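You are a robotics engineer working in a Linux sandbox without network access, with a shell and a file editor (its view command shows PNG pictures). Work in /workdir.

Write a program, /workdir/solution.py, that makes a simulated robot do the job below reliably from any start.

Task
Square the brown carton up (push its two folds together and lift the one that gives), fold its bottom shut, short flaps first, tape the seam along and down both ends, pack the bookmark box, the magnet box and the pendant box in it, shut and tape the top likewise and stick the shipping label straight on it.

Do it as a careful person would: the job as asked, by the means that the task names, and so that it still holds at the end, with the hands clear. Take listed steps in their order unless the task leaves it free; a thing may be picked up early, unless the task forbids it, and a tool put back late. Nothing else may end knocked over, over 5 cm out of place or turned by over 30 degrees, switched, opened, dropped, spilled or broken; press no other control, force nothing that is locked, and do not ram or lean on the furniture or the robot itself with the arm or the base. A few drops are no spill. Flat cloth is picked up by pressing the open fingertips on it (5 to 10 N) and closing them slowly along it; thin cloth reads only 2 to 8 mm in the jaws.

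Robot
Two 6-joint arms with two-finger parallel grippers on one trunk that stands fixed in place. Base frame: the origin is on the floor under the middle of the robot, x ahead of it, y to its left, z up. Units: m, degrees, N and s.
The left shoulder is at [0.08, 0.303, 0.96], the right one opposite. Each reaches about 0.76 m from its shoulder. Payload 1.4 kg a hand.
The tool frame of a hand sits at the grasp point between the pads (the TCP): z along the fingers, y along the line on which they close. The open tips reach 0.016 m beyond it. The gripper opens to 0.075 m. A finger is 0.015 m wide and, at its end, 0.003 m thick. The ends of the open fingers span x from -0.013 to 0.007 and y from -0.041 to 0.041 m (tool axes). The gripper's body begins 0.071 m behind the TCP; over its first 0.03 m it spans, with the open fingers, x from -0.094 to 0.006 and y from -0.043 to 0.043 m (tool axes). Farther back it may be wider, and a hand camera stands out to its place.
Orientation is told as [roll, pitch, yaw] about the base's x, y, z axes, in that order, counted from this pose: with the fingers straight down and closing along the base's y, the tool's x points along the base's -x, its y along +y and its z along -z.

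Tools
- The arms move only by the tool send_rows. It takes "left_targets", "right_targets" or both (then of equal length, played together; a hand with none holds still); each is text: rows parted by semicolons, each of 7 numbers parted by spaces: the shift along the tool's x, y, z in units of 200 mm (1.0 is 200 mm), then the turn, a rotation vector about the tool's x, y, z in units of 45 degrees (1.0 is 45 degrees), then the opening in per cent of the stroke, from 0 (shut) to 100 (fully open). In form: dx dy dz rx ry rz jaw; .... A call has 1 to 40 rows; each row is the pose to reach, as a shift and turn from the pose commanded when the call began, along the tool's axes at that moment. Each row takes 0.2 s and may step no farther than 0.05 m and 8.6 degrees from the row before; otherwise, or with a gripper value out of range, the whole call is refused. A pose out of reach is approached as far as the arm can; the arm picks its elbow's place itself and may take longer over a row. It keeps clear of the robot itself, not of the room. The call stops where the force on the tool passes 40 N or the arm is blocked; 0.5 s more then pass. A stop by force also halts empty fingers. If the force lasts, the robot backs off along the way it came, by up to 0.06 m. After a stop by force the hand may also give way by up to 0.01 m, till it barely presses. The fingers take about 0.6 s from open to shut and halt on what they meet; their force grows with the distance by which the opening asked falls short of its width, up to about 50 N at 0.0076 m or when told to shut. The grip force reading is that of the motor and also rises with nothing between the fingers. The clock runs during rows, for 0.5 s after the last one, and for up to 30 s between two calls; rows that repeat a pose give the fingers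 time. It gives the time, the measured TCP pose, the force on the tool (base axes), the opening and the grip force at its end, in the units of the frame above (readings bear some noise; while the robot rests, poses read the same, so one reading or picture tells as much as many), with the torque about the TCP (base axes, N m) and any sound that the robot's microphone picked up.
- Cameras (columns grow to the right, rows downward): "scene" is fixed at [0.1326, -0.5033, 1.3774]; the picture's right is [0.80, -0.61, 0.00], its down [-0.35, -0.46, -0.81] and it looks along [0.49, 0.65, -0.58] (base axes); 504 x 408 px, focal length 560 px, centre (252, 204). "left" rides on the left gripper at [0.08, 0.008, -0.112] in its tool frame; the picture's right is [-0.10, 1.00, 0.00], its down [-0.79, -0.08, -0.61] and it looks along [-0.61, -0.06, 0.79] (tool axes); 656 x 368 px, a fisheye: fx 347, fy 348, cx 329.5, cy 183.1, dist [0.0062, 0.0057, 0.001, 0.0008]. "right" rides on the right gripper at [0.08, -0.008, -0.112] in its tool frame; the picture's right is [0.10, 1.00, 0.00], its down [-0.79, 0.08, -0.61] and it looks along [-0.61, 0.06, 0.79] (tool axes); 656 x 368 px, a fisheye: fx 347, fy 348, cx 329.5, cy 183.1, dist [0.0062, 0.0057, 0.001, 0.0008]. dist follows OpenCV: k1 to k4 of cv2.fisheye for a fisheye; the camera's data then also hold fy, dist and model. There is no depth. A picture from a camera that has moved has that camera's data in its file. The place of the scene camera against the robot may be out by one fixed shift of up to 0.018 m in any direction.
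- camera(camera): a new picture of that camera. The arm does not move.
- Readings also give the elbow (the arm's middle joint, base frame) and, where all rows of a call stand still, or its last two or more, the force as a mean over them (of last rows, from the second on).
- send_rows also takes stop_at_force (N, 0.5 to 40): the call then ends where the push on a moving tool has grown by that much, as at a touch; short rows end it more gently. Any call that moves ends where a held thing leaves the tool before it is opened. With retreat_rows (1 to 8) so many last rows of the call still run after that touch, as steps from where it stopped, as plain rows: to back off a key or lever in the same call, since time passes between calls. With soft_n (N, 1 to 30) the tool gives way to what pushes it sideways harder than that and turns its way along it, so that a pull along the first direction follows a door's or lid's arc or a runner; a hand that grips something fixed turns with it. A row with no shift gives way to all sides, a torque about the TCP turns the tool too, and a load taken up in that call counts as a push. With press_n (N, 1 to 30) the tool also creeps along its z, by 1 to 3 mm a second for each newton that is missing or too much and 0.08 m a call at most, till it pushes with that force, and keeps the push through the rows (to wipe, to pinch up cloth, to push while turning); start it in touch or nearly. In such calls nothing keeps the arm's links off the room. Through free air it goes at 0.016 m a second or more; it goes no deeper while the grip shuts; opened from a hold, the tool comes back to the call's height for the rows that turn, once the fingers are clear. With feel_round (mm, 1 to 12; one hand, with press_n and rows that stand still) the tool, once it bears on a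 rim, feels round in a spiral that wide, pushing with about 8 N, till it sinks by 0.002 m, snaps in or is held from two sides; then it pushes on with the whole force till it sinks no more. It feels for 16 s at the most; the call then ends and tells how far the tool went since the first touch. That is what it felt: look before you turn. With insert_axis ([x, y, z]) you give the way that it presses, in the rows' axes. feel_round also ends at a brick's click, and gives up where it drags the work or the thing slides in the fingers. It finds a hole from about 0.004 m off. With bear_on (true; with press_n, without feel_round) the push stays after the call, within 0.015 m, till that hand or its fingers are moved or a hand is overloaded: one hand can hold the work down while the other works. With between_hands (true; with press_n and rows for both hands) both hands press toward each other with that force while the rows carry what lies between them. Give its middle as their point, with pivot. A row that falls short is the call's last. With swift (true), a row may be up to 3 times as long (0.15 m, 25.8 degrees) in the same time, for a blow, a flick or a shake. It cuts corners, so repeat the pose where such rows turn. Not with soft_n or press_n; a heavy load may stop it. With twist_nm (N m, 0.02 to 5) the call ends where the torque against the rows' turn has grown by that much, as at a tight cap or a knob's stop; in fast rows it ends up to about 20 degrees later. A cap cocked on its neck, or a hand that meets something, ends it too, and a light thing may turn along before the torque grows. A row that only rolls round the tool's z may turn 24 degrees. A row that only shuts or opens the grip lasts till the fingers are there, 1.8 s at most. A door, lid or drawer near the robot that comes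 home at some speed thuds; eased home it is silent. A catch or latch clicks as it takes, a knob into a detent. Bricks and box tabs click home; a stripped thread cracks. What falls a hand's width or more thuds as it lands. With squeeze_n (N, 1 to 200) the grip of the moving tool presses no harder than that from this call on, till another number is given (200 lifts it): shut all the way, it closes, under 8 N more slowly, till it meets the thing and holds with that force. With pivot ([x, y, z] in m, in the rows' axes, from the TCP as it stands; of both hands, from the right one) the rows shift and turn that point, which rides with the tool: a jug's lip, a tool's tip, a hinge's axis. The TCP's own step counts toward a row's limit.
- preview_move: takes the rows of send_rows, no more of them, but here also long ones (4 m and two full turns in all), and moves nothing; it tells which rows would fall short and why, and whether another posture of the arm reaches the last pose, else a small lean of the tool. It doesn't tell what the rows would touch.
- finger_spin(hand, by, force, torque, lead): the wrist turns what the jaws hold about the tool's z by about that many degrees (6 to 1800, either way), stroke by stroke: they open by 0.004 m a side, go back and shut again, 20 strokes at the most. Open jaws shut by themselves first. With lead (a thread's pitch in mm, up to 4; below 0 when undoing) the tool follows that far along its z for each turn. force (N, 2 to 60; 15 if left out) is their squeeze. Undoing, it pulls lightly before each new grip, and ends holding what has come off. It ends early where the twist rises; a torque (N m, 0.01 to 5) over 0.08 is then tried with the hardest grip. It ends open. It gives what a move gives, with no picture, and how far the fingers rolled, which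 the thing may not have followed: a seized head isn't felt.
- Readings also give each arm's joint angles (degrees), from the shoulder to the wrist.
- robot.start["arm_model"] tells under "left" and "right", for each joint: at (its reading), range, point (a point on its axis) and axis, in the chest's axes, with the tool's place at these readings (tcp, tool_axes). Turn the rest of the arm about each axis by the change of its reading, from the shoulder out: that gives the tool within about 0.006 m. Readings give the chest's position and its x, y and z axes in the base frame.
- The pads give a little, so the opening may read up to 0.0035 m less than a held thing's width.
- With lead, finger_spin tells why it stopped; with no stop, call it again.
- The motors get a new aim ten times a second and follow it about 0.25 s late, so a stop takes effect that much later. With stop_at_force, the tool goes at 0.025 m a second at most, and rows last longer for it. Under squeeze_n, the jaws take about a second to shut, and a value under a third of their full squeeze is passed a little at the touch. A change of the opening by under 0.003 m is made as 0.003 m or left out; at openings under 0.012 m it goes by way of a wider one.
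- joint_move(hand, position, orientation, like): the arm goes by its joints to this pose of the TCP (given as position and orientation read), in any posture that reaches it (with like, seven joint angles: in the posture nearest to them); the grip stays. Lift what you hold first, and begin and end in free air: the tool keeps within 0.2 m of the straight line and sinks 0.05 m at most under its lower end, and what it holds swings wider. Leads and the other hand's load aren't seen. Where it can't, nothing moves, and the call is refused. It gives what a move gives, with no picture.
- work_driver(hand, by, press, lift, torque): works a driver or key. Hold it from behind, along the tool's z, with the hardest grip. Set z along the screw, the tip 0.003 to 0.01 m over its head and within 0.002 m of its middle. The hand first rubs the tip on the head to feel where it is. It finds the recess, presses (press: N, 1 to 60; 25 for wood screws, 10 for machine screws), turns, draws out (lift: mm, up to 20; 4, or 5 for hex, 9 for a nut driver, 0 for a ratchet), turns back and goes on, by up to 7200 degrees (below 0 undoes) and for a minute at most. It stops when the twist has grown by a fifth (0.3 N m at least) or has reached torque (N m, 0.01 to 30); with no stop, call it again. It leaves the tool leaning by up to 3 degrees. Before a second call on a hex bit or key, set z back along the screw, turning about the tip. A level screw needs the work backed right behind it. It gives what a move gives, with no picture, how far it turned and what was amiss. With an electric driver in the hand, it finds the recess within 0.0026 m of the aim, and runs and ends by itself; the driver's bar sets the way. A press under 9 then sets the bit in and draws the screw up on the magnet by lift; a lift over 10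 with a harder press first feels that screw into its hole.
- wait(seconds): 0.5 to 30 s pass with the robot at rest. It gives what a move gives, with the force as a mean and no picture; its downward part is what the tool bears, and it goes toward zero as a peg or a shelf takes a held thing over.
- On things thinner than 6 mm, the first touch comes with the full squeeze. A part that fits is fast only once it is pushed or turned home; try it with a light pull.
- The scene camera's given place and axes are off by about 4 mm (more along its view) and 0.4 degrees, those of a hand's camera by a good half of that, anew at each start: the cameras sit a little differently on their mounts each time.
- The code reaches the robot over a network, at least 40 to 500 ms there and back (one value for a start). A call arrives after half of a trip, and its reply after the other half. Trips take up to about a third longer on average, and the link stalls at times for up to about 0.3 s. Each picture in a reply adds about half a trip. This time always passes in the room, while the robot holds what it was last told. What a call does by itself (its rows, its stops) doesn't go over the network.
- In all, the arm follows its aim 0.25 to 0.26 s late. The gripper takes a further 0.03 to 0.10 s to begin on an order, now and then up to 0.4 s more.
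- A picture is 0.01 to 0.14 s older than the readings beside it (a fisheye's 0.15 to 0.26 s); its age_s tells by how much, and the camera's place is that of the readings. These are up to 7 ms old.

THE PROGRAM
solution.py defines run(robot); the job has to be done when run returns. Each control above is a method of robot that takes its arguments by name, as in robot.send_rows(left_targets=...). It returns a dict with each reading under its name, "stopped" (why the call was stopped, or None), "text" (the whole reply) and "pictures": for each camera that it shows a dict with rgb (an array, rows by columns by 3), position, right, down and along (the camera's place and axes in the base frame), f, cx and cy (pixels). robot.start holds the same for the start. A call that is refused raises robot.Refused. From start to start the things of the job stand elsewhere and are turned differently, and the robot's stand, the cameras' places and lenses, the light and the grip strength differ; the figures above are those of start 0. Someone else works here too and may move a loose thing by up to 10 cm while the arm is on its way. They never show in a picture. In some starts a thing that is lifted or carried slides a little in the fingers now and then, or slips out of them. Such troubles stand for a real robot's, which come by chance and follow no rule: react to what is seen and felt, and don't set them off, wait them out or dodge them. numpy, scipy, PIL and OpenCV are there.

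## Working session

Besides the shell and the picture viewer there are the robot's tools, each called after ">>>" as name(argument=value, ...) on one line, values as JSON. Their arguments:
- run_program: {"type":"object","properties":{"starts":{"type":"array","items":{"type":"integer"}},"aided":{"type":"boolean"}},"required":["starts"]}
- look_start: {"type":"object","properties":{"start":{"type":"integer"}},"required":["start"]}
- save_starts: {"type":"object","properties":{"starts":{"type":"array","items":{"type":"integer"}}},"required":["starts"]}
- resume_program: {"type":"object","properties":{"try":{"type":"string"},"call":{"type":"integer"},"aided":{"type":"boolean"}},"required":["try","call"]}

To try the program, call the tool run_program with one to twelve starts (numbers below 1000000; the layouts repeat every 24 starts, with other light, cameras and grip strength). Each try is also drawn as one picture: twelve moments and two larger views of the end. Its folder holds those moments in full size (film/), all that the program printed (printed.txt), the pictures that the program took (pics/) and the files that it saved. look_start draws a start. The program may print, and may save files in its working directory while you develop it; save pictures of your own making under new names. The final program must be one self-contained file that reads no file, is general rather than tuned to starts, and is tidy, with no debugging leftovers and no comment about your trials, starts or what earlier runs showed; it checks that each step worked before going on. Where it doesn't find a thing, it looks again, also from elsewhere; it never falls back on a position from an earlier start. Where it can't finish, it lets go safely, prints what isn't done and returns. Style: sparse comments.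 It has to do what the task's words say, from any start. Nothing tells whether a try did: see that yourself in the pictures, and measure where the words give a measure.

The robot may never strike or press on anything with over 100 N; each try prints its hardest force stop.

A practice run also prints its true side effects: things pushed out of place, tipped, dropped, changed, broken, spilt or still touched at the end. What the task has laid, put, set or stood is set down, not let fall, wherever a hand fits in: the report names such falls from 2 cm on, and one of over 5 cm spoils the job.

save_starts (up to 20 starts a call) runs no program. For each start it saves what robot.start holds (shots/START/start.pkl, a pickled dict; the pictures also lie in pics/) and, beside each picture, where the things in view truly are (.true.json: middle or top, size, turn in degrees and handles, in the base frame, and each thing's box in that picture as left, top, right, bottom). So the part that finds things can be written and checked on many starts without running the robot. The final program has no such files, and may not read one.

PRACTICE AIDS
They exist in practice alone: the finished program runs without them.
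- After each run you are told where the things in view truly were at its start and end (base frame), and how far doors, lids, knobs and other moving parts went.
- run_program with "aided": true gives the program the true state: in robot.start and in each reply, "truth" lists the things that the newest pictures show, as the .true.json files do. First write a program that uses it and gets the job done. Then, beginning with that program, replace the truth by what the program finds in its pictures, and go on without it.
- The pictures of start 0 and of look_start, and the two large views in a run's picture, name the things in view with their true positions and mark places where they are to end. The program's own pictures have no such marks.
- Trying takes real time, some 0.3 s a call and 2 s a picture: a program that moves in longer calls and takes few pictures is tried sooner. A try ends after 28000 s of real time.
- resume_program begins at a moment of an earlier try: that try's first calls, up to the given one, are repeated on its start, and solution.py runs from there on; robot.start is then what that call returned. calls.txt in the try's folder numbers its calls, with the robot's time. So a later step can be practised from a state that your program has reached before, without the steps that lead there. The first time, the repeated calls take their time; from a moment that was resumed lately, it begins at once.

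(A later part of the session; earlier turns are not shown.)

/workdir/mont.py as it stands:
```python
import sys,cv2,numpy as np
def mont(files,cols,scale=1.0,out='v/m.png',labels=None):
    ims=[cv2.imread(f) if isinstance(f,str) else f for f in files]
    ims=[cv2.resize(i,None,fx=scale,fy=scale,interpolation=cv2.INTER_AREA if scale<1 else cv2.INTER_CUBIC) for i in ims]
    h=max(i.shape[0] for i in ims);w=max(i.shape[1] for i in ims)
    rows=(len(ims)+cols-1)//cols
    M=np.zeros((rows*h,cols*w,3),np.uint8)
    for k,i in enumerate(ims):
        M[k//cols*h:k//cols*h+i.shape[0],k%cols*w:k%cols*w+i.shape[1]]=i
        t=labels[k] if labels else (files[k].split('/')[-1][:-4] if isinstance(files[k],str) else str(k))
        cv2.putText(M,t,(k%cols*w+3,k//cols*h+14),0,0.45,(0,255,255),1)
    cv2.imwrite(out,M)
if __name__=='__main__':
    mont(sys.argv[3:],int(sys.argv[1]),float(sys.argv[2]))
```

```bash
# ---------------------------------------------------------------- moving the boxes

GENTLY = {"stop_at_force": 14}
PACKING_LEANS = (-7, 0, -14)
ALL_LEANS = (0, 12, -12, 24, -24, 36, 44, 50)


def box_jaw(name):
    return min(STROKE, BOXES[name][1][1] + 0.024)


class Boxes(Place):
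    def grasp_for(self, name, T, blocks, hands=HANDS, packing=False):
        """A hand and its grasp (turn, lean, offset) for a box at T, or None."""
        turns = range(0, 360, 90 if name == "pendant" else 180)
        options = [(h, (turn + twist, lean, PACKING_OFFSET if packing else 0.0))
                   for twist in (0, -14, 14) for lean in (PACKING_LEANS if packing else ALL_LEANS) for turn in turns for h in hands]

        def score(option):
            H = T @ box_grasp(name, *option[1])
            return self.slack(option[0], [H, up(H, 0.05)], blocks, box_jaw(name))

        option, value = first_good(options, score, 0.01)
        return option if value > 0.005 else None

    def packable(self, name, T, blocks):
        return self.grasp_for(name, T, blocks, ["right"], True)

    def spot_for(self, name, keep_out, suits):
        """A free place that the box can be brought to and that suits; returns the hand, the grasp and the place."""
        T, blocks, balls = self.boxes[name], self.blocks(name), box_balls(name)
        spots = [flat_pose(x, y, yaw) for x in np.arange(0.26, 0.62, 0.025) for y in np.arange(-0.6, 0.4, 0.025)
                 for yaw in range(0, 90 if name == "pendant" else 180, 15)]
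        spots.sort(key=lambda S: norm(S[:3, 3] - T[:3, 3]))
        ways = [(h, (turn + twist, lean, 0.0)) for twist in (0, -14, 14) for lean in ALL_LEANS
                for turn in range(0, 360, 90 if name == "pendant" else 180) for h in HANDS]

        def free(S, hand, grasp):
            H = S @ box_grasp(name, *grasp)
            return self.slack(hand, [H, up(H, 0.05)], blocks, box_jaw(name)) > 0.007

        ways = [way for way in ways if free(T, *way)]
        ways = list({(h, grasp[1]): (h, grasp) for h, grasp in reversed(ways)}.values())[::-1]
        for S in spots if ways else ():
            there = placed(S, balls)
            if self.on_table(there) < 0.012 or beside(there, blocks) < 0.022 or beside(there, keep_out) < 0.008 or not suits(S):
                continue
            for hand, grasp in ways:
                for turn in range(0, 360, 90 if name == "pendant" else 180):
                    if free(S, hand, (turn, grasp[1], 0.0)):
                        return hand, grasp, S @ flat_pose(0, 0, turn, 0)
        return None

    def locate(self, name, hand, grasp):
        """Look at a box again; tells whether it still lies about where it was."""
        old, size = self.boxes[name], BOXES[name][1]
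        new = self.inspect(lambda views: find_box(views, name, old[:3, 3]), name + " box", hand,
                           old @ box_grasp(name, *grasp), old[:3, 3] + EZ * size[2], box_jaw(name))
        turn = wrap(heading(new[:3, 0]) - heading(old[:3, 0]), 90 if name == "pendant" else 180)
        self.boxes[name] = flat_pose(*new[:2, 3], heading(old[:3, 0]) + turn)
        return norm(new[:3, 3] - old[:3, 3]) < 0.015 and abs(turn) < 9

    def pick(self, name, hand, grasp):
        rig = self.rig
        if not self.locate(name, hand, grasp):
            return False
        H = self.boxes[name] @ box_grasp(name, *grasp)
        self.travel(hand, up(H, 0.05), jaw=box_jaw(name))
        if not rig.move(speed=0.05, hold=1, options=GENTLY, **{hand: H}):
            if abs(rig.grip(hand, 0, squeeze=10) - BOXES[name][1][1] + 0.001) < 0.005:
                rig.move(speed=0.06, hold=1, **{hand: up(H, 0.04)})
                if not rig.slipped(hand):
                    self.load[hand] = placed(inv(box_grasp(name, 0, *grasp[1:])), box_balls(name))
                    self.carried = (hand, name, self.boxes.pop(name), H)
                    return True
        rig.grip(hand, box_jaw(name))
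        rig.move(**{hand: up(H, 0.06)})
        return False

    def lost(self, hand, name):
        """If the box has left the fingers, find it again."""
        rig = self.rig
        if not rig.slipped(hand):
            return False
        self.load[hand], self.carried, below = None, None, rig.at[hand][:3, 3] * (1, 1, 0) + EZ * TABLE
        rig.grip(hand, box_jaw(name))
        self.boxes[name] = self.seek(lambda views: find_box(views, name), name + " box", hand, below, distances=(0.3, 0.4))
        return True

    def set_down(self, hand, name, H, place):
        rig = self.rig
        rig.move(speed=0.05, hold=1, options=GENTLY, **{hand: H})
        rig.grip(hand, box_jaw(name))
        self.load[hand], self.carried, self.boxes[name] = None, None, place
        rig.move(**{hand: up(H, 0.06)})

    def shift(self, name, plan):
        """Carry a box to the place of its plan; tells whether that worked."""
        hand, grasp, place = plan
        self.rest(other(hand))
        if not self.pick(name, hand, grasp):
            return False
        H = place @ box_grasp(name, 0, grasp[1])
        self.travel(hand, up(H, 0.04))
        if self.lost(hand, name):
            return False
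        self.set_down(hand, name, H, place)
        return True

    def clear_table(self, keep_out):
        """Move the boxes that lie in the way, or that the carton would hide, to where they can be fetched later."""
        standing = Block(up(self.station, OPEN.height / 2), OPEN.half + 0.008)
        for _ in range(8):
            for name, T in self.boxes.items():
                later = self.blocks(name, "carton") + [standing]
                if beside(placed(T, box_balls(name)), keep_out) < 0 or not self.grasp_for(name, T, later):
                    break
            else:
                return
            plan = (self.spot_for(name, keep_out, lambda S: S[1, 3] < self.station[1, 3] and self.packable(name, S, later))
                    or self.spot_for(name, keep_out + [self.staging()], lambda S: self.grasp_for(name, S, later)))
            if plan is None:
                break
            self.shift(name, plan)
        raise Failed(f"the {name} box cannot be moved out of the way")

    def staging(self):
        """Where the left hand passes boxes to the right one."""
        return Block(self.station @ pose((-0.2, -0.06, 0)), (0.1, 0.11, 0.05))

    def fetch(self, name):
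        """Get a box into the right hand, by way of the table if need be; returns the grasp."""
        for _ in range(8):
            blocks = self.blocks(name)
            direct = self.packable(name, self.boxes[name], blocks)
            if direct:
                self.rest("left")
                if self.pick(name, *direct):
                    return direct[1]
                continue
            plan = self.spot_for(name, [], lambda S: self.packable(name, S, blocks))
            if plan:
                self.shift(name, plan)
                continue
            for rival, T in self.boxes.items():
                if rival != name and beside(placed(T, box_balls(rival)), [self.staging()]) < 0:
                    plan = self.spot_for(rival, [self.staging()], lambda S: True)
                    if plan:
                        self.shift(rival, plan)
                        break
            else:
                break
        raise Failed(f"the {name} box cannot be taken")

    def pack(self, name):
        rig = self.rig
        for _ in range(3):
            self.rest("left")
            self.measure("right")
            grasp = self.fetch(name)
            way = packing_way(self.carton, name, grasp[1])
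            self.travel("right", way[0])
            if self.lost("right", name):
                continue
            stop = rig.move(right=way[1:], speed=0.05, turn=20, hold=1, options=GENTLY)
            if stop and not rig.slipped("right") and rig.at["right"][2, 3] > way[-1][2, 3] + 0.012:
                hand, _, place, H = self.carried
                rig.move(right=[T for T in way[::-1] if T[2, 3] > rig.at["right"][2, 3]], speed=0.06)
                self.travel("right", up(H, 0.04))
                self.set_down("right", name, H, place)
                continue
            rig.grip("right", BOXES[name][1][1] + 0.007)
            self.load["right"], self.carried = None, None
            rig.move(right=way[-2::-1], speed=0.06, turn=20)
            seat = apply(self.carton, (0, SEATS[name][0], SEATS[name][1] + BOXES[name][1][2]))
            self.seek(lambda views: seen_at(views[-1], name, seat), name + " box in the carton", "right", seat,
                      distances=(0.3, 0.36), elevations=(70, 90))
            return
        raise Failed(f"the {name} box does not go in")
EOF
python3 - <<'EOF'
p='src/g_things.py'; s=open(p).read()
s=s.replace('''HUB = vec(''','''def seen_at(view, name, point):
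    """True if the box's colour shows round this point, else None."""
    around_it = point + np.stack([*np.meshgrid(*[np.linspace(-0.04, 0.04, 21)] * 2), np.zeros((21, 21))], -1)
    return sample(view.field(BOXES[name][0], 9), view.project(around_it)).mean() > 0.1 or None


HUB = vec(''')
open(p,'w').write(s)
EOF
cat > src/l_gun.py <<'EOF'
# ---------------------------------------------------------------- the tape gun

GUN_JAW = 0.05


class Gun(Boxes):
    def gun_spot(self, keep_out):
        """A place and a turn in which the gun can be set down with one grasp and taken with the other."""
        blocks, home = self.blocks("gun"), self.gun_home
        spots = [flat_pose(home[0, 3] + x, home[1, 3] + y, yaw) for x in np.arange(-0.2, 0.081, 0.02)
                 for y in np.arange(-0.12, 0.061, 0.02) for yaw in range(40, 111, 7)]

        def score(G):
            balls = placed(G, GUN_BALLS)
            holds = [up(G @ grasp, z) for grasp in (TURNING, WORKING) for z in (0, 0.08)]
            return min(room("right", *holds) * 0.002, beside(balls, blocks + keep_out), self.on_table(balls[6:]), 0.022
                       ) - 0.03 * abs(G[1, 3] - home[1, 3]) - 0.01 * abs(G[0, 3] - home[0, 3])

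        G, value = first_good(spots, score, 1)
        if value < 0:
            raise Failed("there is no room to turn the tape gun")
        return G

    def take_gun(self, grasp):
        """Tells whether the gun is in the hand, which then stands a little above its place."""
        rig, old = self.rig, self.gun
        G = self.gun = self.inspect(lambda views: find_gun(views, old), "tape gun", "right", old @ grasp,
                                    apply(old, (-0.04, -0.01, 0.045)), STROKE)
        if room("right", G @ grasp, up(G @ grasp, 0.06)) < 2:
            return False
        self.travel("right", up(G @ grasp, 0.06), jaw=GUN_JAW)
        if not rig.move(right=up(G @ grasp, 0.002), speed=0.05, hold=1, options=GENTLY):
            if 0.017 < rig.grip("right", 0, squeeze=200) < 0.026:
                rig.move(right=[bearing_gun(up(G, z), grasp) for z in (0.003, 0.04)], speed=0.05, hold=1)
                if not rig.slipped("right"):
                    self.gun, self.gun_place, self.gun_grasp = None, G, grasp
                    self.load["right"] = placed(inv(grasp), GUN_BALLS)
                    return True
        rig.grip("right", GUN_JAW)
        rig.move(right=up(G @ grasp, 0.08))
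        return False

    def put_gun(self, G):
        rig, grasp = self.rig, self.gun_grasp
        self.travel("right", bearing_gun(up(G, 0.04), grasp))
        if not rig.slipped("right"):
            rig.move(right=[bearing_gun(up(G, 0.002), grasp), up(G @ grasp, 0.002)], speed=0.04, hold=1)
        rig.grip("right", GUN_JAW)
        self.gun, self.load["right"] = G, None
        rig.move(right=up(rig.cmd["right"], 0.08))

    def turn_gun(self, G):
        """Bring the gun to this pose on the table and see that it lies there."""
        for _ in range(4):
            if self.take_gun(TURNING):
                self.put_gun(G)
                self.gun = self.inspect(lambda views: find_gun(views, G), "tape gun", "right", G @ TURNING,
                                        apply(G, (-0.04, -0.01, 0.045)), STROKE)
                off = gap(self.gun, G)
                if off[0] < 0.02 and off[1] < 7:
                    return
        raise Failed("the tape gun cannot be moved")

    def hold_gun(self):
        for _ in range(4):
            if room("right", self.gun @ WORKING, up(self.gun @ WORKING, 0.06)) < 2:
                self.turn_gun(self.gun_turned)
            if self.take_gun(WORKING):
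                return
        raise Failed("the tape gun cannot be taken")

    def steadying_for(self, C, deck):
        """The gun's lean for the left end wall, and a hold for the left hand that keeps farthest from it."""
        sweeps = {}
        for lean in (56, 64, 72, 80, 90):
            guns = [rolling(C, a, deck + z, lean) for a, z in ((-0.1, 0.012), (-0.1255, 0), (-0.1255, -0.055))]
            if self.slack("right", [G @ WORKING for G in guns], self.blocks("carton"), 0.022) > 0.006:
                sweeps[lean] = np.vstack([b for G in guns for b in (arm_balls("right", G @ WORKING, 0.022), placed(G, GUN_BALLS))])
        if not sweeps:
            raise Failed("the tape gun does not reach the carton's left end")
        top, dice = [Block(up(C, deck / 2), (0.114, 0.079, deck / 2))], np.random.default_rng(0)
        low, high = vec(-0.06, -0.055, -70, 35, -120), vec(0.05, -0.03, 20, 80, 60)

        def score(style):
            poses = [steadying(C, deck + z, style) for z in (0, 0.03)]
            balls = arm_balls("left", poses[0], 0)
            worst = min(room("left", *poses) * 0.001 - 0.01, beside(balls, top) - 0.004)
            return (worst - 0.1, 0) if worst < 0 else max((apart(balls, sweep), lean) for lean, sweep in sweeps.items())

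        style = max(dice.uniform(low, high, (200, 5)), key=score)
        best = score(style)
        for size in np.geomspace(0.1, 0.02, 150):
            trial = np.clip(style + (high - low) * dice.normal(0, size, 5), low, high)
            style, best = max((style, best), (trial, score(trial)), key=lambda pair: pair[1])
        print("   steadying", best, style)  # DEBUG
        if best[0] < 0.005:
            raise Failed("the left hand cannot steady the carton")
        return best[1], style

    def roll(self, *poses):
        """Lead the gun on; tells whether tape came off."""
        self.rig.heard = ""
        stop = self.rig.move(right=list(poses), speed=0.04, turn=20, hold=1)
        if stop or self.rig.slipped("right"):
            raise Failed(f"the stroke with the tape gun ended early ({stop})")
        return "rip" in self.rig.heard

    def tape(self, deck):
        """One strip up the right end wall, along the seam and down the left end wall."""
        rig, C = self.rig, self.carton
        self.hold_gun()
        lean, style = self.steadying_for(C, deck)
        axle, wall, low = deck + 0.012, HALF_L + 0.012, deck - 0.057
        self.travel("right", taping(C, wall + 0.035, low + 0.01, 0))
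        self.travel("left", astride(C, deck + 0.08), jaw=STROKE)
        rig.move(left=[astride(C, deck + 0.015), astride(C, deck, 13)], speed=0.04, hold=1)
        self.roll(taping(C, wall + 0.004, low, 0), taping(C, wall, low, 0, 5, 0))
        laid = [self.roll(taping(C, wall, deck, 0, 5, 0))]
        corner = [taping(C, HALF_L + 0.012 * cos(a), deck + 0.012 * sin(a), 0, 5 + a / 20, a) for a in (30, 60, 90)]
        laid.append(self.roll(*corner, taping(C, 0.09, axle, 0, 10), taping(C, 0.01, axle, 0, 10)))
        rig.move(left=[astride(C, deck + 0.005), astride(C, deck + 0.05, along=-0.11)], speed=0.08)
        self.bulk = ((0, 0, deck / 2), (HALF_L, HALF_W, deck / 2))
        aside = arm_frames("left", vec(-15, -10, 85, 55, 90, 0))[-1]
        self.travel("left", aside, jaw=0.0)
        laid.append(self.roll(*[taping(C, a, axle, lean * s, f) for a, s, f in ((-0.04, 0.15, 9), (-0.08, 0.5, 8), (-0.095, 1, 7))]))
        self.travel("left", steadying(C, deck + 0.03, style))
        rig.move(left=[steadying(C, deck + 0.002, style), steadying(C, deck, style, 11)], speed=0.04, hold=1)
        corner = [taping(C, 0.012 * cos(a) - HALF_L, deck + 0.012 * sin(a), lean, 5.5, a) for a in (90, 120, 150, 180)]
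        self.roll(*corner)
        laid.append(self.roll(taping(C, -wall, low, lean, 5.5, 180)))
        self.roll(taping(C, -wall - 0.012, low, lean))
        rig.move(left=[steadying(C, deck + 0.002, style), steadying(C, deck + 0.035, style)], speed=0.06)
        self.travel("left", aside)
        rig.heard = ""
        for along, height, share in ((-0.19, -0.02, 0.8), (-0.21, 0.05, 0.55), (-0.2, 0.1, 0.3)):
            if "snap" not in rig.heard:
                rig.move(right=taping(C, along, deck + height, lean * share), speed=0.08, hold=1)
        print("   laid", laid, rig.heard)  # DEBUG
        self.put_gun(self.gun_place)
        return all(laid)
EOF
cat > src/m_job.py <<'EOF'
# ---------------------------------------------------------------- the carton

def both(function):
    return {h: function(h) for h in HANDS}


class Job(Gun):
    def choose_station(self):
        """The carton's place for folding, taping and packing."""
        fixed = self.blocks("carton", "gun", *BOXES)
        body = np.array([(x, y, 0.02, 0.001) for x in np.linspace(-HALF_L, HALF_L, 7) for y in np.linspace(-HALF_W, HALF_W, 5)])
        boxes = [lying(T, BOXES[name][1]) for name, T in self.boxes.items()]

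        def score(C):
            deck, there = UPTURNED.height, placed(C, body)
            rooms = [room(h, on_short_flap(C, h, deck, 160, 4), on_long_flap(C, h, deck, 0, off=0.015)) for h in HANDS]
            rooms += [room("left", astride(C, deck + 0.08)), room("right", *packing_way(C, "bookmark", -7))]
            gun = placed(rolling(C, -0.126, 0.05, 80), GUN_BALLS)
            need = min(min(rooms) * 0.002, self.on_table(there), beside(there, fixed) - 0.02, beside(gun, fixed), 0.02)
            return need + 0.3 * min(beside(there, boxes) - 0.03, 0) - 0.02 * norm(C[:2, 3] - (0.43, -0.13))

        spots = [flat_pose(x, y, yaw) for x in np.arange(0.42, 0.5, 0.01) for y in np.arange(-0.16, -0.065, 0.01) for yaw in (-89, -85)]
        self.station, value = first_good(spots, score, 1)
        if value < -0.03:
            raise Failed("there is no place to work on the carton")

    def slide_for(self, C):
        """The place within its flat outline where the raised carton is bent over."""
        blocks = self.blocks("carton")

        def score(D):
            return min(self.slack("left", [at_fold(D, "left", -0.11, 0.008, 35)], blocks),
                       self.slack("right", [on_ridge(D, a, 6) for a in (88, 134)], blocks),
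                       beside(np.array([(*apply(D, (-0.2, y, 0.09)), 0.01) for y in (-0.12, 0, 0.12)]), blocks))

        options = [C @ pose((s, 0, 0)) for s in np.arange(0.05, 0.111, 0.02)]
        return first_good(sorted(options, key=lambda D: gap(D, self.station)[0]), score, 0.015)[0]

    def make_room(self):
        for _ in range(3):
            self.choose_station()
            C, tube = self.carton, self.slide_for(self.carton) @ pose((0, -0.036, 0))
            keep_out = [Block(C @ pose((-0.135, 0.012, 0)), (0.032, 0.045, 0.1)), Block(C @ pose((0.295, 0.012, 0)), (0.04, 0.06, 0.1)),
                        Block(self.station, (HALF_L + 0.02, HALF_W + 0.025, 0.1))]
            keep_out += [Block(blend(tube, self.station, s), (HALF_L + 0.012, HALF_W + 0.015, 0.1)) for s in (0, 0.25, 0.5, 0.75)]
            if self.gun_turned is None:
                self.gun_home = self.gun
                self.rest("left")
                self.gun_turned = self.gun_spot(keep_out)
                self.turn_gun(self.gun_turned)
            self.clear_table(keep_out)
            if self.find_flat_again() < 0.02:
                return

    def find_flat_again(self):
        before, found = self.carton, []
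        self.bulk, self.form = FLAT_BULK, None
        for h in HANDS:
            if apart(self.partner(h), arm_balls(h, at_fold(before, h, 0.075, 0.2), 0)) < 0.05:
                self.rest(other(h))
            near = at_fold(self.carton, h, 0.075 + 0.15 * MIRROR[h], 0.12)
            found.append(self.seek(lambda views: find_flat(views[-1:]), "flat carton", h, apply(self.carton, FLAT_BULK[0]),
                                   distances=(0.28, 0.36), near=near))
        self.carton = blend(*found, 0.5)
        return gap(before, self.carton)[0]

    def feel_table(self, poses):
        """How far above or below these poses each hand meets the table: as measured, and as commanded."""
        rig, found = self.rig, {}
        rig.move(speed=0.06, **both(lambda h: up(poses[h], 0.012)))
        rig.move(speed=0.02, hold=1, **both(lambda h: up(poses[h], 0.008)))
        first = both(lambda h: (rig.at[h][2, 3] - rig.cmd[h][2, 3], rig.force(h)[2]))
        for height in np.arange(0.007, -0.014, -0.0012):
            todo = [h for h in HANDS if h not in found]
            if not todo:
                return found
            rig.move(hold=1, **{h: up(poses[h], height) for h in todo})
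            for h in todo:
                lag, force = np.subtract((rig.at[h][2, 3] - rig.cmd[h][2, 3], rig.force(h)[2]), first[h])
                if lag > 0.0012 and force > 2 or force > 7:
                    found[h] = (rig.at[h][2, 3] - poses[h][2, 3], height)
        raise Failed("the table is not felt")

    def raise_fold(self, hardest):
        """Push the folds together and lift the right one till the end walls stand; tells whether it gave."""
        rig, C = self.rig, self.carton
        beyond = {"left": FOLD_A - 0.011, "right": FOLD_B + 0.016}
        for h in HANDS:
            self.travel(h, at_fold(C, h, beyond[h], 0.05), jaw=0.0)
        felt = self.feel_table(both(lambda h: at_fold(C, h, beyond[h], 0)))
        print("   felt", felt)  # DEBUG
        C = C @ pose((-0.011, 0, 0))
        left_level, crease = felt["left"][1] + 0.001, felt["right"][0] + 0.0063
        asked = crease
        for along in (0.285, 0.283):
            rig.move(left=at_fold(C, "left", FOLD_A, left_level), right=at_fold(C, "right", along, asked), speed=0.03, hold=1)
            asked -= rig.at["right"][2, 3] - at_fold(C, "right", along, crease)[2, 3]

        def clamp(*stages, speed=0.03):
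            paths = both(lambda h: [])
            for angle, force, *rest in stages:
                D, lifted = rest or (C, 0)
                along, height = 0.11 + 0.15 * cos(angle), 0.15 * (sin(angle) - sin(2))
                push = unit(D[:3, 0] * (along + 0.11) + EZ * height) * force
                A, B = at_fold(D, "left", FOLD_A, left_level + lifted, 30 + lifted * 1000), at_fold(D, "right", along, asked + height)
                paths["left"].append(pushing("left", A, (push * (1, 1, 0), apply(A, (0.007, 0, 0.016)))))
                paths["right"].append(pushing("right", B, (-push, apply(B, (0.007, 0, 0.016)))))
            stop = rig.move(speed=speed, hold=2, **paths)
            st(rig, str(stages[-1][:2])); rig.look("left"); print("      ", angles())  # DEBUG
            return stop, norm(apply(rig.at["left"], TIP) - apply(rig.at["right"], TIP))

        clamp((2, 0))
        stop, span = clamp((2, 7))
        for force in np.linspace(8, hardest, 5):
            stop = stop or clamp((8, force))[0]
        if not stop:
            stop, shorter = clamp((14, 17), (20, 12), (30, 9), (35, 7), speed=0.05)
            print("   span", span, shorter)  # DEBUG
        if stop or shorter > span - 0.008:
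            clamp((8, 6), (2, 3), speed=0.05)
            rig.move(**both(lambda h: [at_fold(C, h, beyond[h] + 0.011, z) for z in (0.01, 0.05)]))
            return False
        D = self.slide_for(C)
        clamp((50, 5), (60, 4), (70, 3), (80, 3), (86, 3), *[(86, 3, blend(C, D, s), 0.005) for s in (0, 0.5, 1)], speed=0.06)
        rig.move(right=[on_ridge(D, 88, 4), on_ridge(D, 97, 6)], speed=0.04, hold=2)
        rig.move(left=[at_fold(D, "left", -0.135, 0.04, 35), at_fold(D, "left", -0.17, 0.1, 35), at_fold(D, "left", -0.26, 0.16, 35)])
        self.set_carton(D, TUBE)
        return True

    def bend_over(self, seconds):
        """Bend the walls' creases well past square, so that they spring back to it."""
        rig, C = self.rig, self.carton
        rig.move(right=[on_ridge(C, a, 6) for a in (105, 115, 125, 134)], speed=0.05)
        rig.wait(seconds)
        rig.move(right=[on_ridge(C, a, 3) for a in (125, 115, 105)] + [on_ridge(C, 95, 0), up(on_ridge(C, 92, 0), 0.04)], speed=0.05)

    def square(self):
        for hardest in (26, 30, 33):
            if self.raise_fold(hardest):
                self.bend_over(20)
                self.measure("right", "left")
                if abs(self.shear) < 12:
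                    return
                if self.shear < 80:
                    break
            self.find_flat_again()
        raise Failed("the carton does not square up")

    def hinge(self, keys, force, weight):
        """Take the carton between two fingertips and lead them through keys of (frame, across, height, pitch)."""
        rig, (first, last) = self.rig, (keys[0], keys[-1])
        for h in HANDS:
            self.travel(h, on_end(first[0], h, *first[1:], off=0.025), jaw=0.0)
        rig.move(speed=0.04, hold=2, **both(lambda h: [on_end(first[0], h, *first[1:], off=0.002), on_end(first[0], h, *first[1:], force)]))
        stop = rig.move(speed=0.06, hold=2, **both(lambda h: [on_end(key[0], h, *key[1:], force, 0, weight) for key in keys[1:-1]]))
        rig.move(speed=0.03, hold=1, **both(lambda h: on_end(last[0], h, *last[1:], force / 3)))
        rig.move(speed=0.05, **both(lambda h: [on_end(last[0], h, *last[1:], off=off) for off in (0.003, 0.03)]))
        return stop

    def stand_up(self):
        """Lift the tube off-centre, so that it swings bottom up, and set it on its top flaps."""
        start, S = self.carton @ pose((0, -0.036, 0)), self.station
        keys = ((0, HALF_W, 30), (0, 0.13, 30), (0.1, 0.17, 30), (0.3, 0.195, 28), (0.5, 0.2, 25), (1, 0.19, 20), (1, 0.174, 20), (1, 0.168, 20))
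        self.hinge([(blend(start, S, s), 0, height, pitch) for s, height, pitch in keys], 5, 1.2)
        self.set_carton(S, TALL)
        self.settle()

    def settle(self):
        """See that the carton stands at its station, and carry it back there if not."""
        for _ in range(3):
            self.measure(*HANDS)
            off = gap(self.carton, self.station)
            if off[0] < 0.02 and off[1] < 5:
                return
            height, lift = (0.085, 0.0) if self.form in (OPEN, SHUT) else (0.16, 0.01)
            keys = ((self.carton, 0), (self.carton, lift), (self.station, lift), (self.station, 0), (self.station, 0))
            self.hinge([(C, 0, height + z, 20) for C, z in keys], 7, 1.2 if lift else 0)
            self.carton = self.station
        raise Failed("the carton does not stay in its place")

    def fold_short_flaps(self, deck, seconds):
        """Both together, far past level, so that they spring back to it."""
        rig, C = self.rig, self.carton
        for h in HANDS:
            self.travel(h, on_short_flap(C, h, deck, 0, off=0.025), jaw=0.0)
        rig.move(speed=0.05, **both(lambda h: on_short_flap(C, h, deck, 0, off=0.003)))
        way = [(a, 1.5) for a in range(15, 121, 15)] + [(135, 3), (150, 4), (160, 4)]
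        rig.move(speed=0.04, hold=1, **both(lambda h: [on_short_flap(C, h, deck, *key) for key in way]))
        rig.wait(seconds)
        st(rig, "short"); rig.look("scene"); print("      ", angles())  # DEBUG
        rig.move(speed=0.05, **both(lambda h: [on_short_flap(C, h, deck, a) for a in range(150, 40, -15)]
                                    + [up(on_short_flap(C, h, deck, 45, off=0.02), 0.04)]))

    def fold_long_flaps(self, deck):
        """Both together, with no more force than it takes; tells whether they went down."""
        rig, C = self.rig, self.carton
        for h in ("right", "left"):
            self.travel(h, up(on_long_flap(C, h, deck, 0, off=0.015), 0.035), jaw=0.0)
        rig.move(speed=0.05, **both(lambda h: [on_long_flap(C, h, deck, 0, off=off) for off in (0.015, 0.002)]))
        marks = np.arange(-10, 105, 1.0)
        tips = both(lambda h: np.array([apply(on_long_flap(C, h, deck, a), TIP) for a in marks]))
        angle, force = 0.0, 3.0
        for _ in range(20):
            goal = min(angle + 10, 93)
            if rig.move(speed=0.05, hold=1, **both(lambda h: on_long_flap(C, h, deck, goal, force))):
                break
            each = [marks[np.linalg.norm(tips[h] - apply(rig.at[h], TIP), axis=1).argmin()] for h in HANDS]
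            angle = np.mean(each)
            rig.look("scene"); print(f"     goal {goal:.0f} F {force:.1f}", each, angles())  # DEBUG
            if min(each) > 84:
                break
            force = np.clip(force + 0.35 * (goal - angle - 2), 2, 11)
        if angle > 78:
            rig.wait(8)
        back = [a for a in (75, 60, 45, 30, 15) if 35 < a < angle] + [min(angle, 35)]
        rig.move(speed=0.06, **both(lambda h: [on_long_flap(C, h, deck, a) for a in back]
                                    + [up(on_long_flap(C, h, deck, back[-1], off=0.015), 0.04)]))
        return angle > 78

    def shut(self, form):
        for seconds in (20, 30, 30):
            self.fold_short_flaps(form.height, seconds)
            if self.fold_long_flaps(form.height):
                self.bulk = ((0, 0, form.height / 2 + 0.025), form.half + (0, 0, 0.025))
                return
            self.measure(*HANDS)
        raise Failed("the flaps do not fold down")

    def seal(self, form):
        self.shut(form)
        if not self.tape(form.height):
            raise Failed("no tape came off on a part of the seam")
        self.set_carton(self.carton, form)

    def turn_over(self):
        """Lift the carton by a point below its middle, let it swing, and tip it onto its bottom."""
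        self.measure(*HANDS)
        C, S = self.carton, self.station
        keys = [(C, -0.05, 0.086, 30), (C, -0.04, 0.12, 28), (C, -0.04, 0.15, 25), (blend(C, S, 0.5), -0.06, 0.18, 22), (S, -0.075, 0.18, 20)]
        keys += [(S, 0.158 * sin(a) - HALF_W, 0.158 * cos(a) + 0.002, 22) for a in (5, 15, 25, 35, 45, 52, 54)]
        self.hinge(keys, 5, 0.6)
        self.set_carton(S, OPEN)
        self.settle()

    def take_label(self):
        rig = self.rig
        for _ in range(3):
            blocks = self.blocks("label")
            options = [(twist, pitch, side) for twist in (0, -12, 12, -24, 24) for pitch in (30, 38) for side in (1, -1)]

            def score(option):
                H = self.label @ label_grasp(*option)
                return min(self.slack("left", [H, H @ pose((0, 0, -0.045))], blocks, 0.025),
                           room("left", self.labelling(option, -0.057, 0.013), self.labelling(option, -0.045, 0.11)) * 0.002)

            option, value = first_good(options, score, 0.012)
            if value < 0.002:
                break
            old = self.label
            self.label = self.seek(lambda views: find_label(views, old), "label", "left", apply(old, (0, 0, FEEDER_TOP)),
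                                   distances=(0.2, 0.26), near=up(old @ label_grasp(*option), 0.06))
            if gap(old, self.label)[0] > 0.02:
                continue
            H, out = self.label @ label_grasp(*option), -self.label[:3, 0]
            self.travel("left", shifted(H, out * 0.047 + EZ * 0.013), jaw=0.025)
            rig.move(left=[shifted(H, out * 0.03), H], speed=0.04, hold=2)
            rig.grip("left", 0, squeeze=200)
            rig.move(left=[shifted(H, out * 0.032 + EZ * 0.01), shifted(H, out * 0.06 + EZ * 0.058), shifted(H, out * 0.06 + EZ * 0.13)], speed=0.04)
            st(rig, "label", ["left"])  # DEBUG
            if label_in_hand(self.snapshot("left"), rig.at["left"]):
                return option
        raise Failed("the label cannot be taken")

    def labelling(self, option, along, height):
        """The left hand's pose with the label's near end at this place over the carton."""
        return self.carton @ pose((along, -0.029, SHUT.height + height), label_grasp(option[0], 20, option[2])[:3, :3])

    def stick_label(self):
        rig = self.rig
        self.rest("right")
        self.measure("left")
        option, C = self.take_label(), self.carton

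        def dab(along, across, height, force=0.0):
            point = apply(C, (along, across - 0.029, SHUT.height + height))
            return pushing("right", tip_at(point, end_axes(C, "right", 25, 8)), (-EZ * force, point))

        self.travel("right", dab(0.14, 0, 0.07), jaw=0.0)
        self.load["left"] = np.array([(x, 0, z, 0.025) for x in (-0.02, 0.02) for z in (0.03, 0.07, 0.1)])
        self.travel("left", self.labelling(option, -0.045, 0.11))
        self.load["left"] = None
        rig.move(left=[self.labelling(option, *key) for key in ((-0.043, 0.067), (-0.05, 0.042), (-0.057, 0.015))], speed=0.03, hold=2)
        rig.move(right=[dab(0.03, 0, 0.025), dab(0.03, 0, 0.003), dab(0.03, 0, 0, 5)], speed=0.05, hold=2)
        rig.grip("left", 0.008)
        rig.move(left=[self.labelling(option, -0.09, 0.022), self.labelling(option, -0.14, 0.07)], speed=0.04)
        self.rest("left")
        way = [dab(0.03, 0, 0.01)]
        for along, across in ((0, 0), (-0.04, 0.02), (-0.04, -0.02), (0, -0.02), (0.042, -0.02), (0.042, 0.02), (0, 0.02)):
            way += [dab(along, across, 0.008), dab(along, across, 0, 6), dab(along, across, 0, 6), dab(along, across, 0.008)]
        rig.move(right=way + [dab(0.08, 0, 0.06)], speed=0.05)
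        middle = apply(C, (0, -0.029, SHUT.height))
        self.seek(lambda views: white_at(views[-1], middle), "label on the carton", "right", middle, elevations=(65, 90))

    def steps(self):
        yield "finding the things", self.survey
        yield "making room", self.make_room
        yield "squaring the carton up", self.square
        yield "standing it bottom up", self.stand_up
        yield "shutting and taping its bottom", lambda: self.seal(UPTURNED)
        yield "turning it over", self.turn_over
        for name in BOXES:
            yield f"packing the {name} box", lambda name=name: self.pack(name)
        yield "shutting and taping its top", lambda: (self.settle(), self.seal(SHUT))
        yield "putting the tape gun back", lambda: self.turn_gun(self.gun_home)
        yield "sticking the label on", self.stick_label
EOF
python3 - <<'EOF'
p='src/j_place.py'; s=open(p).read()
s=s.replace('''        self.load = dict.fromkeys(HANDS)
''','''        self.load, self.carried, self.station = dict.fromkeys(HANDS), None, None
        self.gun_home = self.gun_turned = self.gun_place = self.gun_grasp = None
''')
open(p,'w').write(s)
p='src/g_things.py'; s=open(p).read()
s=s.replace('''def find_table_edge''','''def white_at(view, point, size=0.02):
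    """True if label paper shows round this point, else None."""
    around_it = point + np.stack([*np.meshgrid(*[np.linspace(-size, size, 11)] * 2), np.zeros((11, 11))], -1)
    return sample(view.field("white", 13), view.project(around_it)).mean() > 0.5 or None


def label_in_hand(view, T):
    return True


def find_table_edge''')
open(p,'w').write(s)
EOF
cat > t22.py <<'EOF'
# offline layout planning with a fake robot
from dev import *
from multiprocessing import Pool
import sys
R=pickle.load(open('layouts.pkl','rb'))
class Fake(Job):
    def __init__(s,n):
        L=R[n]; s.boxes=dict(L['boxes']); s.label=L['label']; s.carton=L['carton']; s.edge=L['edge']; s.wall,s.back=0.41,0.39; s.bulk=FLAT_BULK; s.log=[]
        s.gun=L['gun'] if L['gun'] is not None else flat_pose(s.edge[0,3]+0.24,min(-0.4,apply(s.carton,(0.26,0,0))[1]-0.12),0); s.gun_turned=None; s.widen()
    def rest(s,*a): pass
    def turn_gun(s,G): s.gun=G; s.log.append('gun'+err(G,None))
    def shift(s,name,plan): s.boxes[name]=plan[2]; s.log.append(f'{name[0]}:{plan[0][0]}{plan[1][1]}'+err(plan[2],None))
    def pick(s,name,h,g): s.boxes.pop(name); s.log.append(f'{name[0].upper()}{g[1]}'); return True
    def find_flat_again(s): return 0
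def job(n):
    j=Fake(n); t=time.time()
    try:
        j.make_room(); j.log.append('|'); j.set_carton(j.station,OPEN)
        for k in BOXES: j.fetch(k)
    except Failed as e: j.log.append('FAIL '+str(e))
    return f'{n:2d} {time.time()-t:3.0f}s S{err(getattr(j,"station",None),None)} '+' '.join(j.log)
with Pool(2) as p:
    for s in p.imap(job,[int(a) for a in sys.argv[1:]] or range(24)): print(s,flush=True)
EOF
timeout 560 python3 t22.py
```

```text
 0   5s S(430 -130 -89) gun(547 -400 54) FAIL the bookmark box cannot be moved out of the way
 1   9s S(430 -130 -89) gun(452 -511 40) p:r24(585 -250 180) | b:l0(285 125 90) B0 m:l12(410 125 180) M-14 P-7
 2   8s S(430 -130 -89) gun(484 -539 40) | b:l-12(385 50 -165) B-7 m:l0(360 150 180) M-14 p:l-12(460 75 -120) P-14
 3   7s S(430 -130 -89) gun(483 -494 54) p:r24(585 -250 180) | b:r50(385 75 -165) B0 m:l0(335 175 180) M-14 P-7
 4  14s S(430 -130 -89) gun(536 -474 54) p:r44(385 -450 90) | m:l0(360 250 90) b:l0(410 125 180) B-14 m:r44(385 125 180) M-7 P-7
 5  18s S(430 -130 -89) gun(512 -400 54) p:l50(610 375 180) | b:l-24(360 150 180) B-14 m:r44(335 175 180) M-14 p:l24(410 125 90) P-14
 6  11s S(460 -130 -89) gun(540 -464 47) p:r44(435 -350 90) | b:l36(460 75 150) B-14 m:l0(435 100 180) M-14 P0
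 7  10s S(430 -130 -89) gun(369 -420 40) m:r36(560 -425 -135) | b:l0(410 125 180) B-14 M-14 p:l36(460 75 60) P-14
 8   8s S(430 -130 -89) gun(473 -551 40) p:r24(385 -450 90) | b:l-12(410 50 -165) B0 m:l0(360 125 180) M-7 P-7
 9  18s S(480 -130 -85) gun(443 -616 40) p:r50(435 225 -165) | m:l24(535 300 180) b:l44(460 75 150) B-14 m:l50(435 100 180) M-14 p:l0(435 100 180) P-14
10  15s S(430 -130 -89) gun(425 -539 40) | m:l50(535 50 120) b:l-12(335 175 105) B-14 m:l50(460 75 150) M-14 p:r44(585 -250 -120) P0
11   8s S(430 -130 -89) gun(483 -506 40) b:r36(360 -425 105) | B-7 m:l0(335 175 105) M-14 p:r44(585 -250 -120) P0
12  11s S(430 -130 -89) gun(479 -467 47) b:r-12(335 -375 75) | B-7 m:l0(335 175 180) M-14 p:l0(335 175 90) P-14
13   6s S(430 -150 -89) gun(506 -541 40) b:r24(585 -300 -105) FAIL the pendant box cannot be moved out of the way
14   9s S(420 -130 -89) gun(482 -515 54) m:r12(335 -475 180) p:r24(585 -225 180) | b:l0(335 175 180) B-14 M-7 P-7
15   6s S(420 -150 -89) gun(446 -544 54) p:r24(285 -400 90) | b:l0(410 100 105) B-7 M-7 P-7
16   8s S(430 -130 -89) gun(552 -463 47) | b:l0(435 75 180) B-14 m:l0(410 125 180) M-14 p:r50(510 -325 180) P0
17  14s S(430 -130 -89) gun(460 -528 40) | m:l0(360 225 180) b:l12(360 100 120) B0 m:l0(335 175 105) M-14 p:l-12(435 100 180) P-14
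18   6s S(430 -130 -89) gun(493 -542 40) p:r44(335 -375 105) | b:r44(435 100 180) B-14 m:l0(335 175 180) M-14 P-7
19   8s S(430 -130 -89) gun(471 -456 47) b:l44(485 275 -135) FAIL the pendant box cannot be moved out of the way
20  12s S(430 -130 -89) gun(526 -453 47) m:r36(385 -350 75) | b:l0(410 125 180) B-14 M-14 p:l24(410 125 90) P-14
21   6s S(430 -130 -89) gun(452 -528 40) b:r50(560 -300 -135) | B0 M-7 P-14
22   3s S(500 -150 -85) FAIL there is no place to work on the carton
23  15s S(440 -130 -89) gun(464 -598 40) | m:l-12(410 250 -165) b:l44(460 75 150) B-14 m:l0(410 125 180) M-14 p:r44(585 -275 -120) P-14
```

```bash
cd /workdir && ls && wc -l src/*.py dev.py && cat dev.py && cat lg.sh sh.sh && cat solution.py
```

```text
__pycache__
calib_fit.pkl
crop.py
dev.py
layouts.pkl
lg.sh
marks.pkl
mont.py
olddev.py
pics
runs
sh.sh
shots
solution.py
src
start0
t1.py
t10.py
t11.py
t12.py
t13.py
t14.py
t15.py
t16.py
t17.py
t18.py
t19.py
t2.py
t20.py
t21.py
t22.py
t3.py
t4.py
t5.py
t5b.py
t6.py
t7.py
t8.py
t9.py
v
  113 src/a_base.py
   90 src/b_arm.py
   82 src/c_cam.py
  129 src/d_rig.py
  112 src/e_space.py
  112 src/f_fit.py
  186 src/g_things.py
   89 src/h_calib.py
  147 src/i_poses.py
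  203 src/j_place.py
  179 src/k_boxes.py
  140 src/l_gun.py
  315 src/m_job.py
   71 dev.py
 1968 total
# development loader: everything in src/ in one namespace, plus logging against the truth
import glob, pickle, json, os, sys, time, atexit, traceback
os.environ['OMP_NUM_THREADS']=os.environ['OPENBLAS_NUM_THREADS']='1'
for _f in sorted(glob.glob('/workdir/src/*.py')):
    exec(compile(open(_f).read(), _f, 'exec'))
cv2.setNumThreads(1)
np.set_printoptions(precision=3, suppress=True, linewidth=170)
KNOWN={}
def truth(reply):
    t = reply.get('truth') or []
    if isinstance(t, dict): t = t['things']
    d = {x['name'].replace('brown carton ', ''): x for x in t}
    KNOWN.update(d); return d
def start_truth(n):
    T = {}
    for s in (n % 24, n % 24 + 24):
        for c in ('scene', 'left', 'right'):
            f = f'/workdir/shots/{s}/pics/000_{c}.true.json'
            if os.path.exists(f):
                for t in json.load(open(f))['things']: T[t['name'].replace('brown carton ', '')] = t
    return T
def angles(d=None):
    d=KNOWN if d is None else d
    return ' '.join(f"{''.join(w[0] if w!='back' else 'k' for w in k.split()[:-1])}{'W' if k.endswith('wall') else ''}={v['now']:.0f}" for k, v in sorted(d.items()) if k=='left wall' or 'flap' in k and abs(v['now'])>2)
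def kframe(d=None):
    d=KNOWN if d is None else d
    l,r=vec(*d['left wall']['centre']),vec(*d['right wall']['centre'])
    u=unit(r-l); v=-unit(d['left wall']['axis']); v=unit(v-u*(u@v))
    return pose((l+r)/2,np.c_[u,v,np.cross(u,v)])
def err(T,t,per=360,dy=0):
    if T is None: return 'NONE'
    if t is None: return '(%.0f %.0f %.0f)'%(T[0,3]*1000,T[1,3]*1000,heading(T[:3,0]))
    return '%.0f %.0f %.1f'%(*(T[:2,3]-t['centre'][:2])*1000,wrap(heading(T[:3,0])-t['yaw']-dy,per))
def keep(v,name):
    pickle.dump(v.__dict__,open(name+'.pkl','wb')); cv2.imwrite(name+'.png',v.rgb[...,::-1])
def load(f):
    v=View.__new__(View); v.__dict__=pickle.load(open(f,'rb')); return v
def ortho(v,T,xr,yr,res=0.0005,grid=0.02):
    xs=np.arange(xr[0],xr[1],res);ys=np.arange(yr[1],yr[0],-res)
    P=np.stack([*np.meshgrid(xs,ys),np.zeros((len(ys),len(xs)))],-1)
    uv=v.project(apply(T,P)).astype(np.float32)
    return cv2.remap(v.rgb[...,::-1],uv[...,0],uv[...,1],cv2.INTER_CUBIC).copy()
class Counted:
    # counts calls, keeps the truth and the replies' texts
    def __init__(self,robot,n0=0):
        self._r=robot; self.n=n0; self.start=robot.start; self.Refused=robot.Refused; self.txt=open('texts.txt','w'); truth(robot.start)
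    def __getattr__(self,name):
        def call(**kw):
            self.n+=1
            r=getattr(self._r,name)(**kw); truth(r)
            odd={k:v for k,v in r.items() if not k.startswith(('left_','right_','chest')) and 'joints allow' not in k and k not in('t','stopped','text','pictures','truth','arm_model','stops so far') and v!='rip'}
            if r.get('stopped'): odd['stopped']=r['stopped']
            if name!='camera': self.txt.write(f'#{self.n} {name} '+r['text']+'\n'); self.txt.flush()
            if odd and name!='camera': print(f'   !#{self.n}',str(odd)[:200])
            return r
        return call
def st(rig, tag='', hands=HANDS):
    s = f"[#{rig.robot.n} {rig.last['t']:.0f}s] {tag}"
    for h in hands:
        s += f" | {h[0]} p={rig.at[h][:3,3]} e={((rig.at[h][:3, 3] - rig.cmd[h][:3, 3]) * 1000).round(0)} F={rig.force(h)} o={rig.opening(h)*1000:.1f}"
    print(s)
def save(job,tag):
    r=job.rig.robot; job.rig.robot=None; job.rig.__dict__.pop('seen',None)
    pickle.dump((r.n,{k:v for k,v in job.__dict__.items() if k!='rig'},job.rig.__dict__,dict(KNOWN)),open(f'state_{tag}.pkl','wb')); job.rig.robot=r
    print(f'== {tag} done at call {r.n}, {job.rig.last["t"]:.0f} s')
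def begin(robot,cls,resume=None):
    sys.stdout=open('log.txt','w',buffering=1)
    if not resume: return cls(Counted(robot))
    n,a,b,known=pickle.load(open(f'/workdir/runs/{resume[0]}/state_{resume[1]}.pkl','rb'))
    job=cls.__new__(cls); job.__dict__.update(a); job.rig=Rig.__new__(Rig); job.rig.__dict__.update(b); job.rig.robot=Counted(robot,n); KNOWN.update(known)
    return job
#!/bin/bash
cd /workdir; N=$(ls -d runs/* | tail -1 | cut -d_ -f1); for R in ${1:+runs/}${1:-$N}_*; do echo "--- $R"; grep -v "${X:-@@@}" $R/log.txt | tail -${T:-200} | cut -c1-${W:-220}; done
#!/bin/bash
cd /workdir; R=$(ls -d runs/* | tail -1); cut -c1-${W:-230} $R/log.txt; rm -f v/m.png; ls $R/a[0-9]*.png >/dev/null 2>&1 && python3 mont.py ${1:-3} ${2:-0.66} $(ls $R/a[0-9]*.png | sort -V); true
import sys; sys.path.insert(0,'/workdir')
from dev import *
def run(robot):
    job=begin(robot,Place)
    try:
        t=time.process_time(); V=job.survey()
        pickle.dump([v.__dict__ for v in V],open('views.pkl','wb'))
        print('cpu',time.process_time()-t,job.rig.offset)
        print('flat',err(job.carton,KNOWN.get('brown carton')),'|',*[k[0]+' '+err(T,KNOWN.get(k+' box'),90)+' |' for k,T in job.boxes.items()],'gun',err(job.gun,KNOWN.get('red tape gun')),'| lab',err(job.label,KNOWN.get('shipping label'),360,90),'| edge',err(job.edge,None),job.wall,job.back)
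        save(job,'survey')
    except Exception: traceback.print_exc(file=sys.stdout)
```

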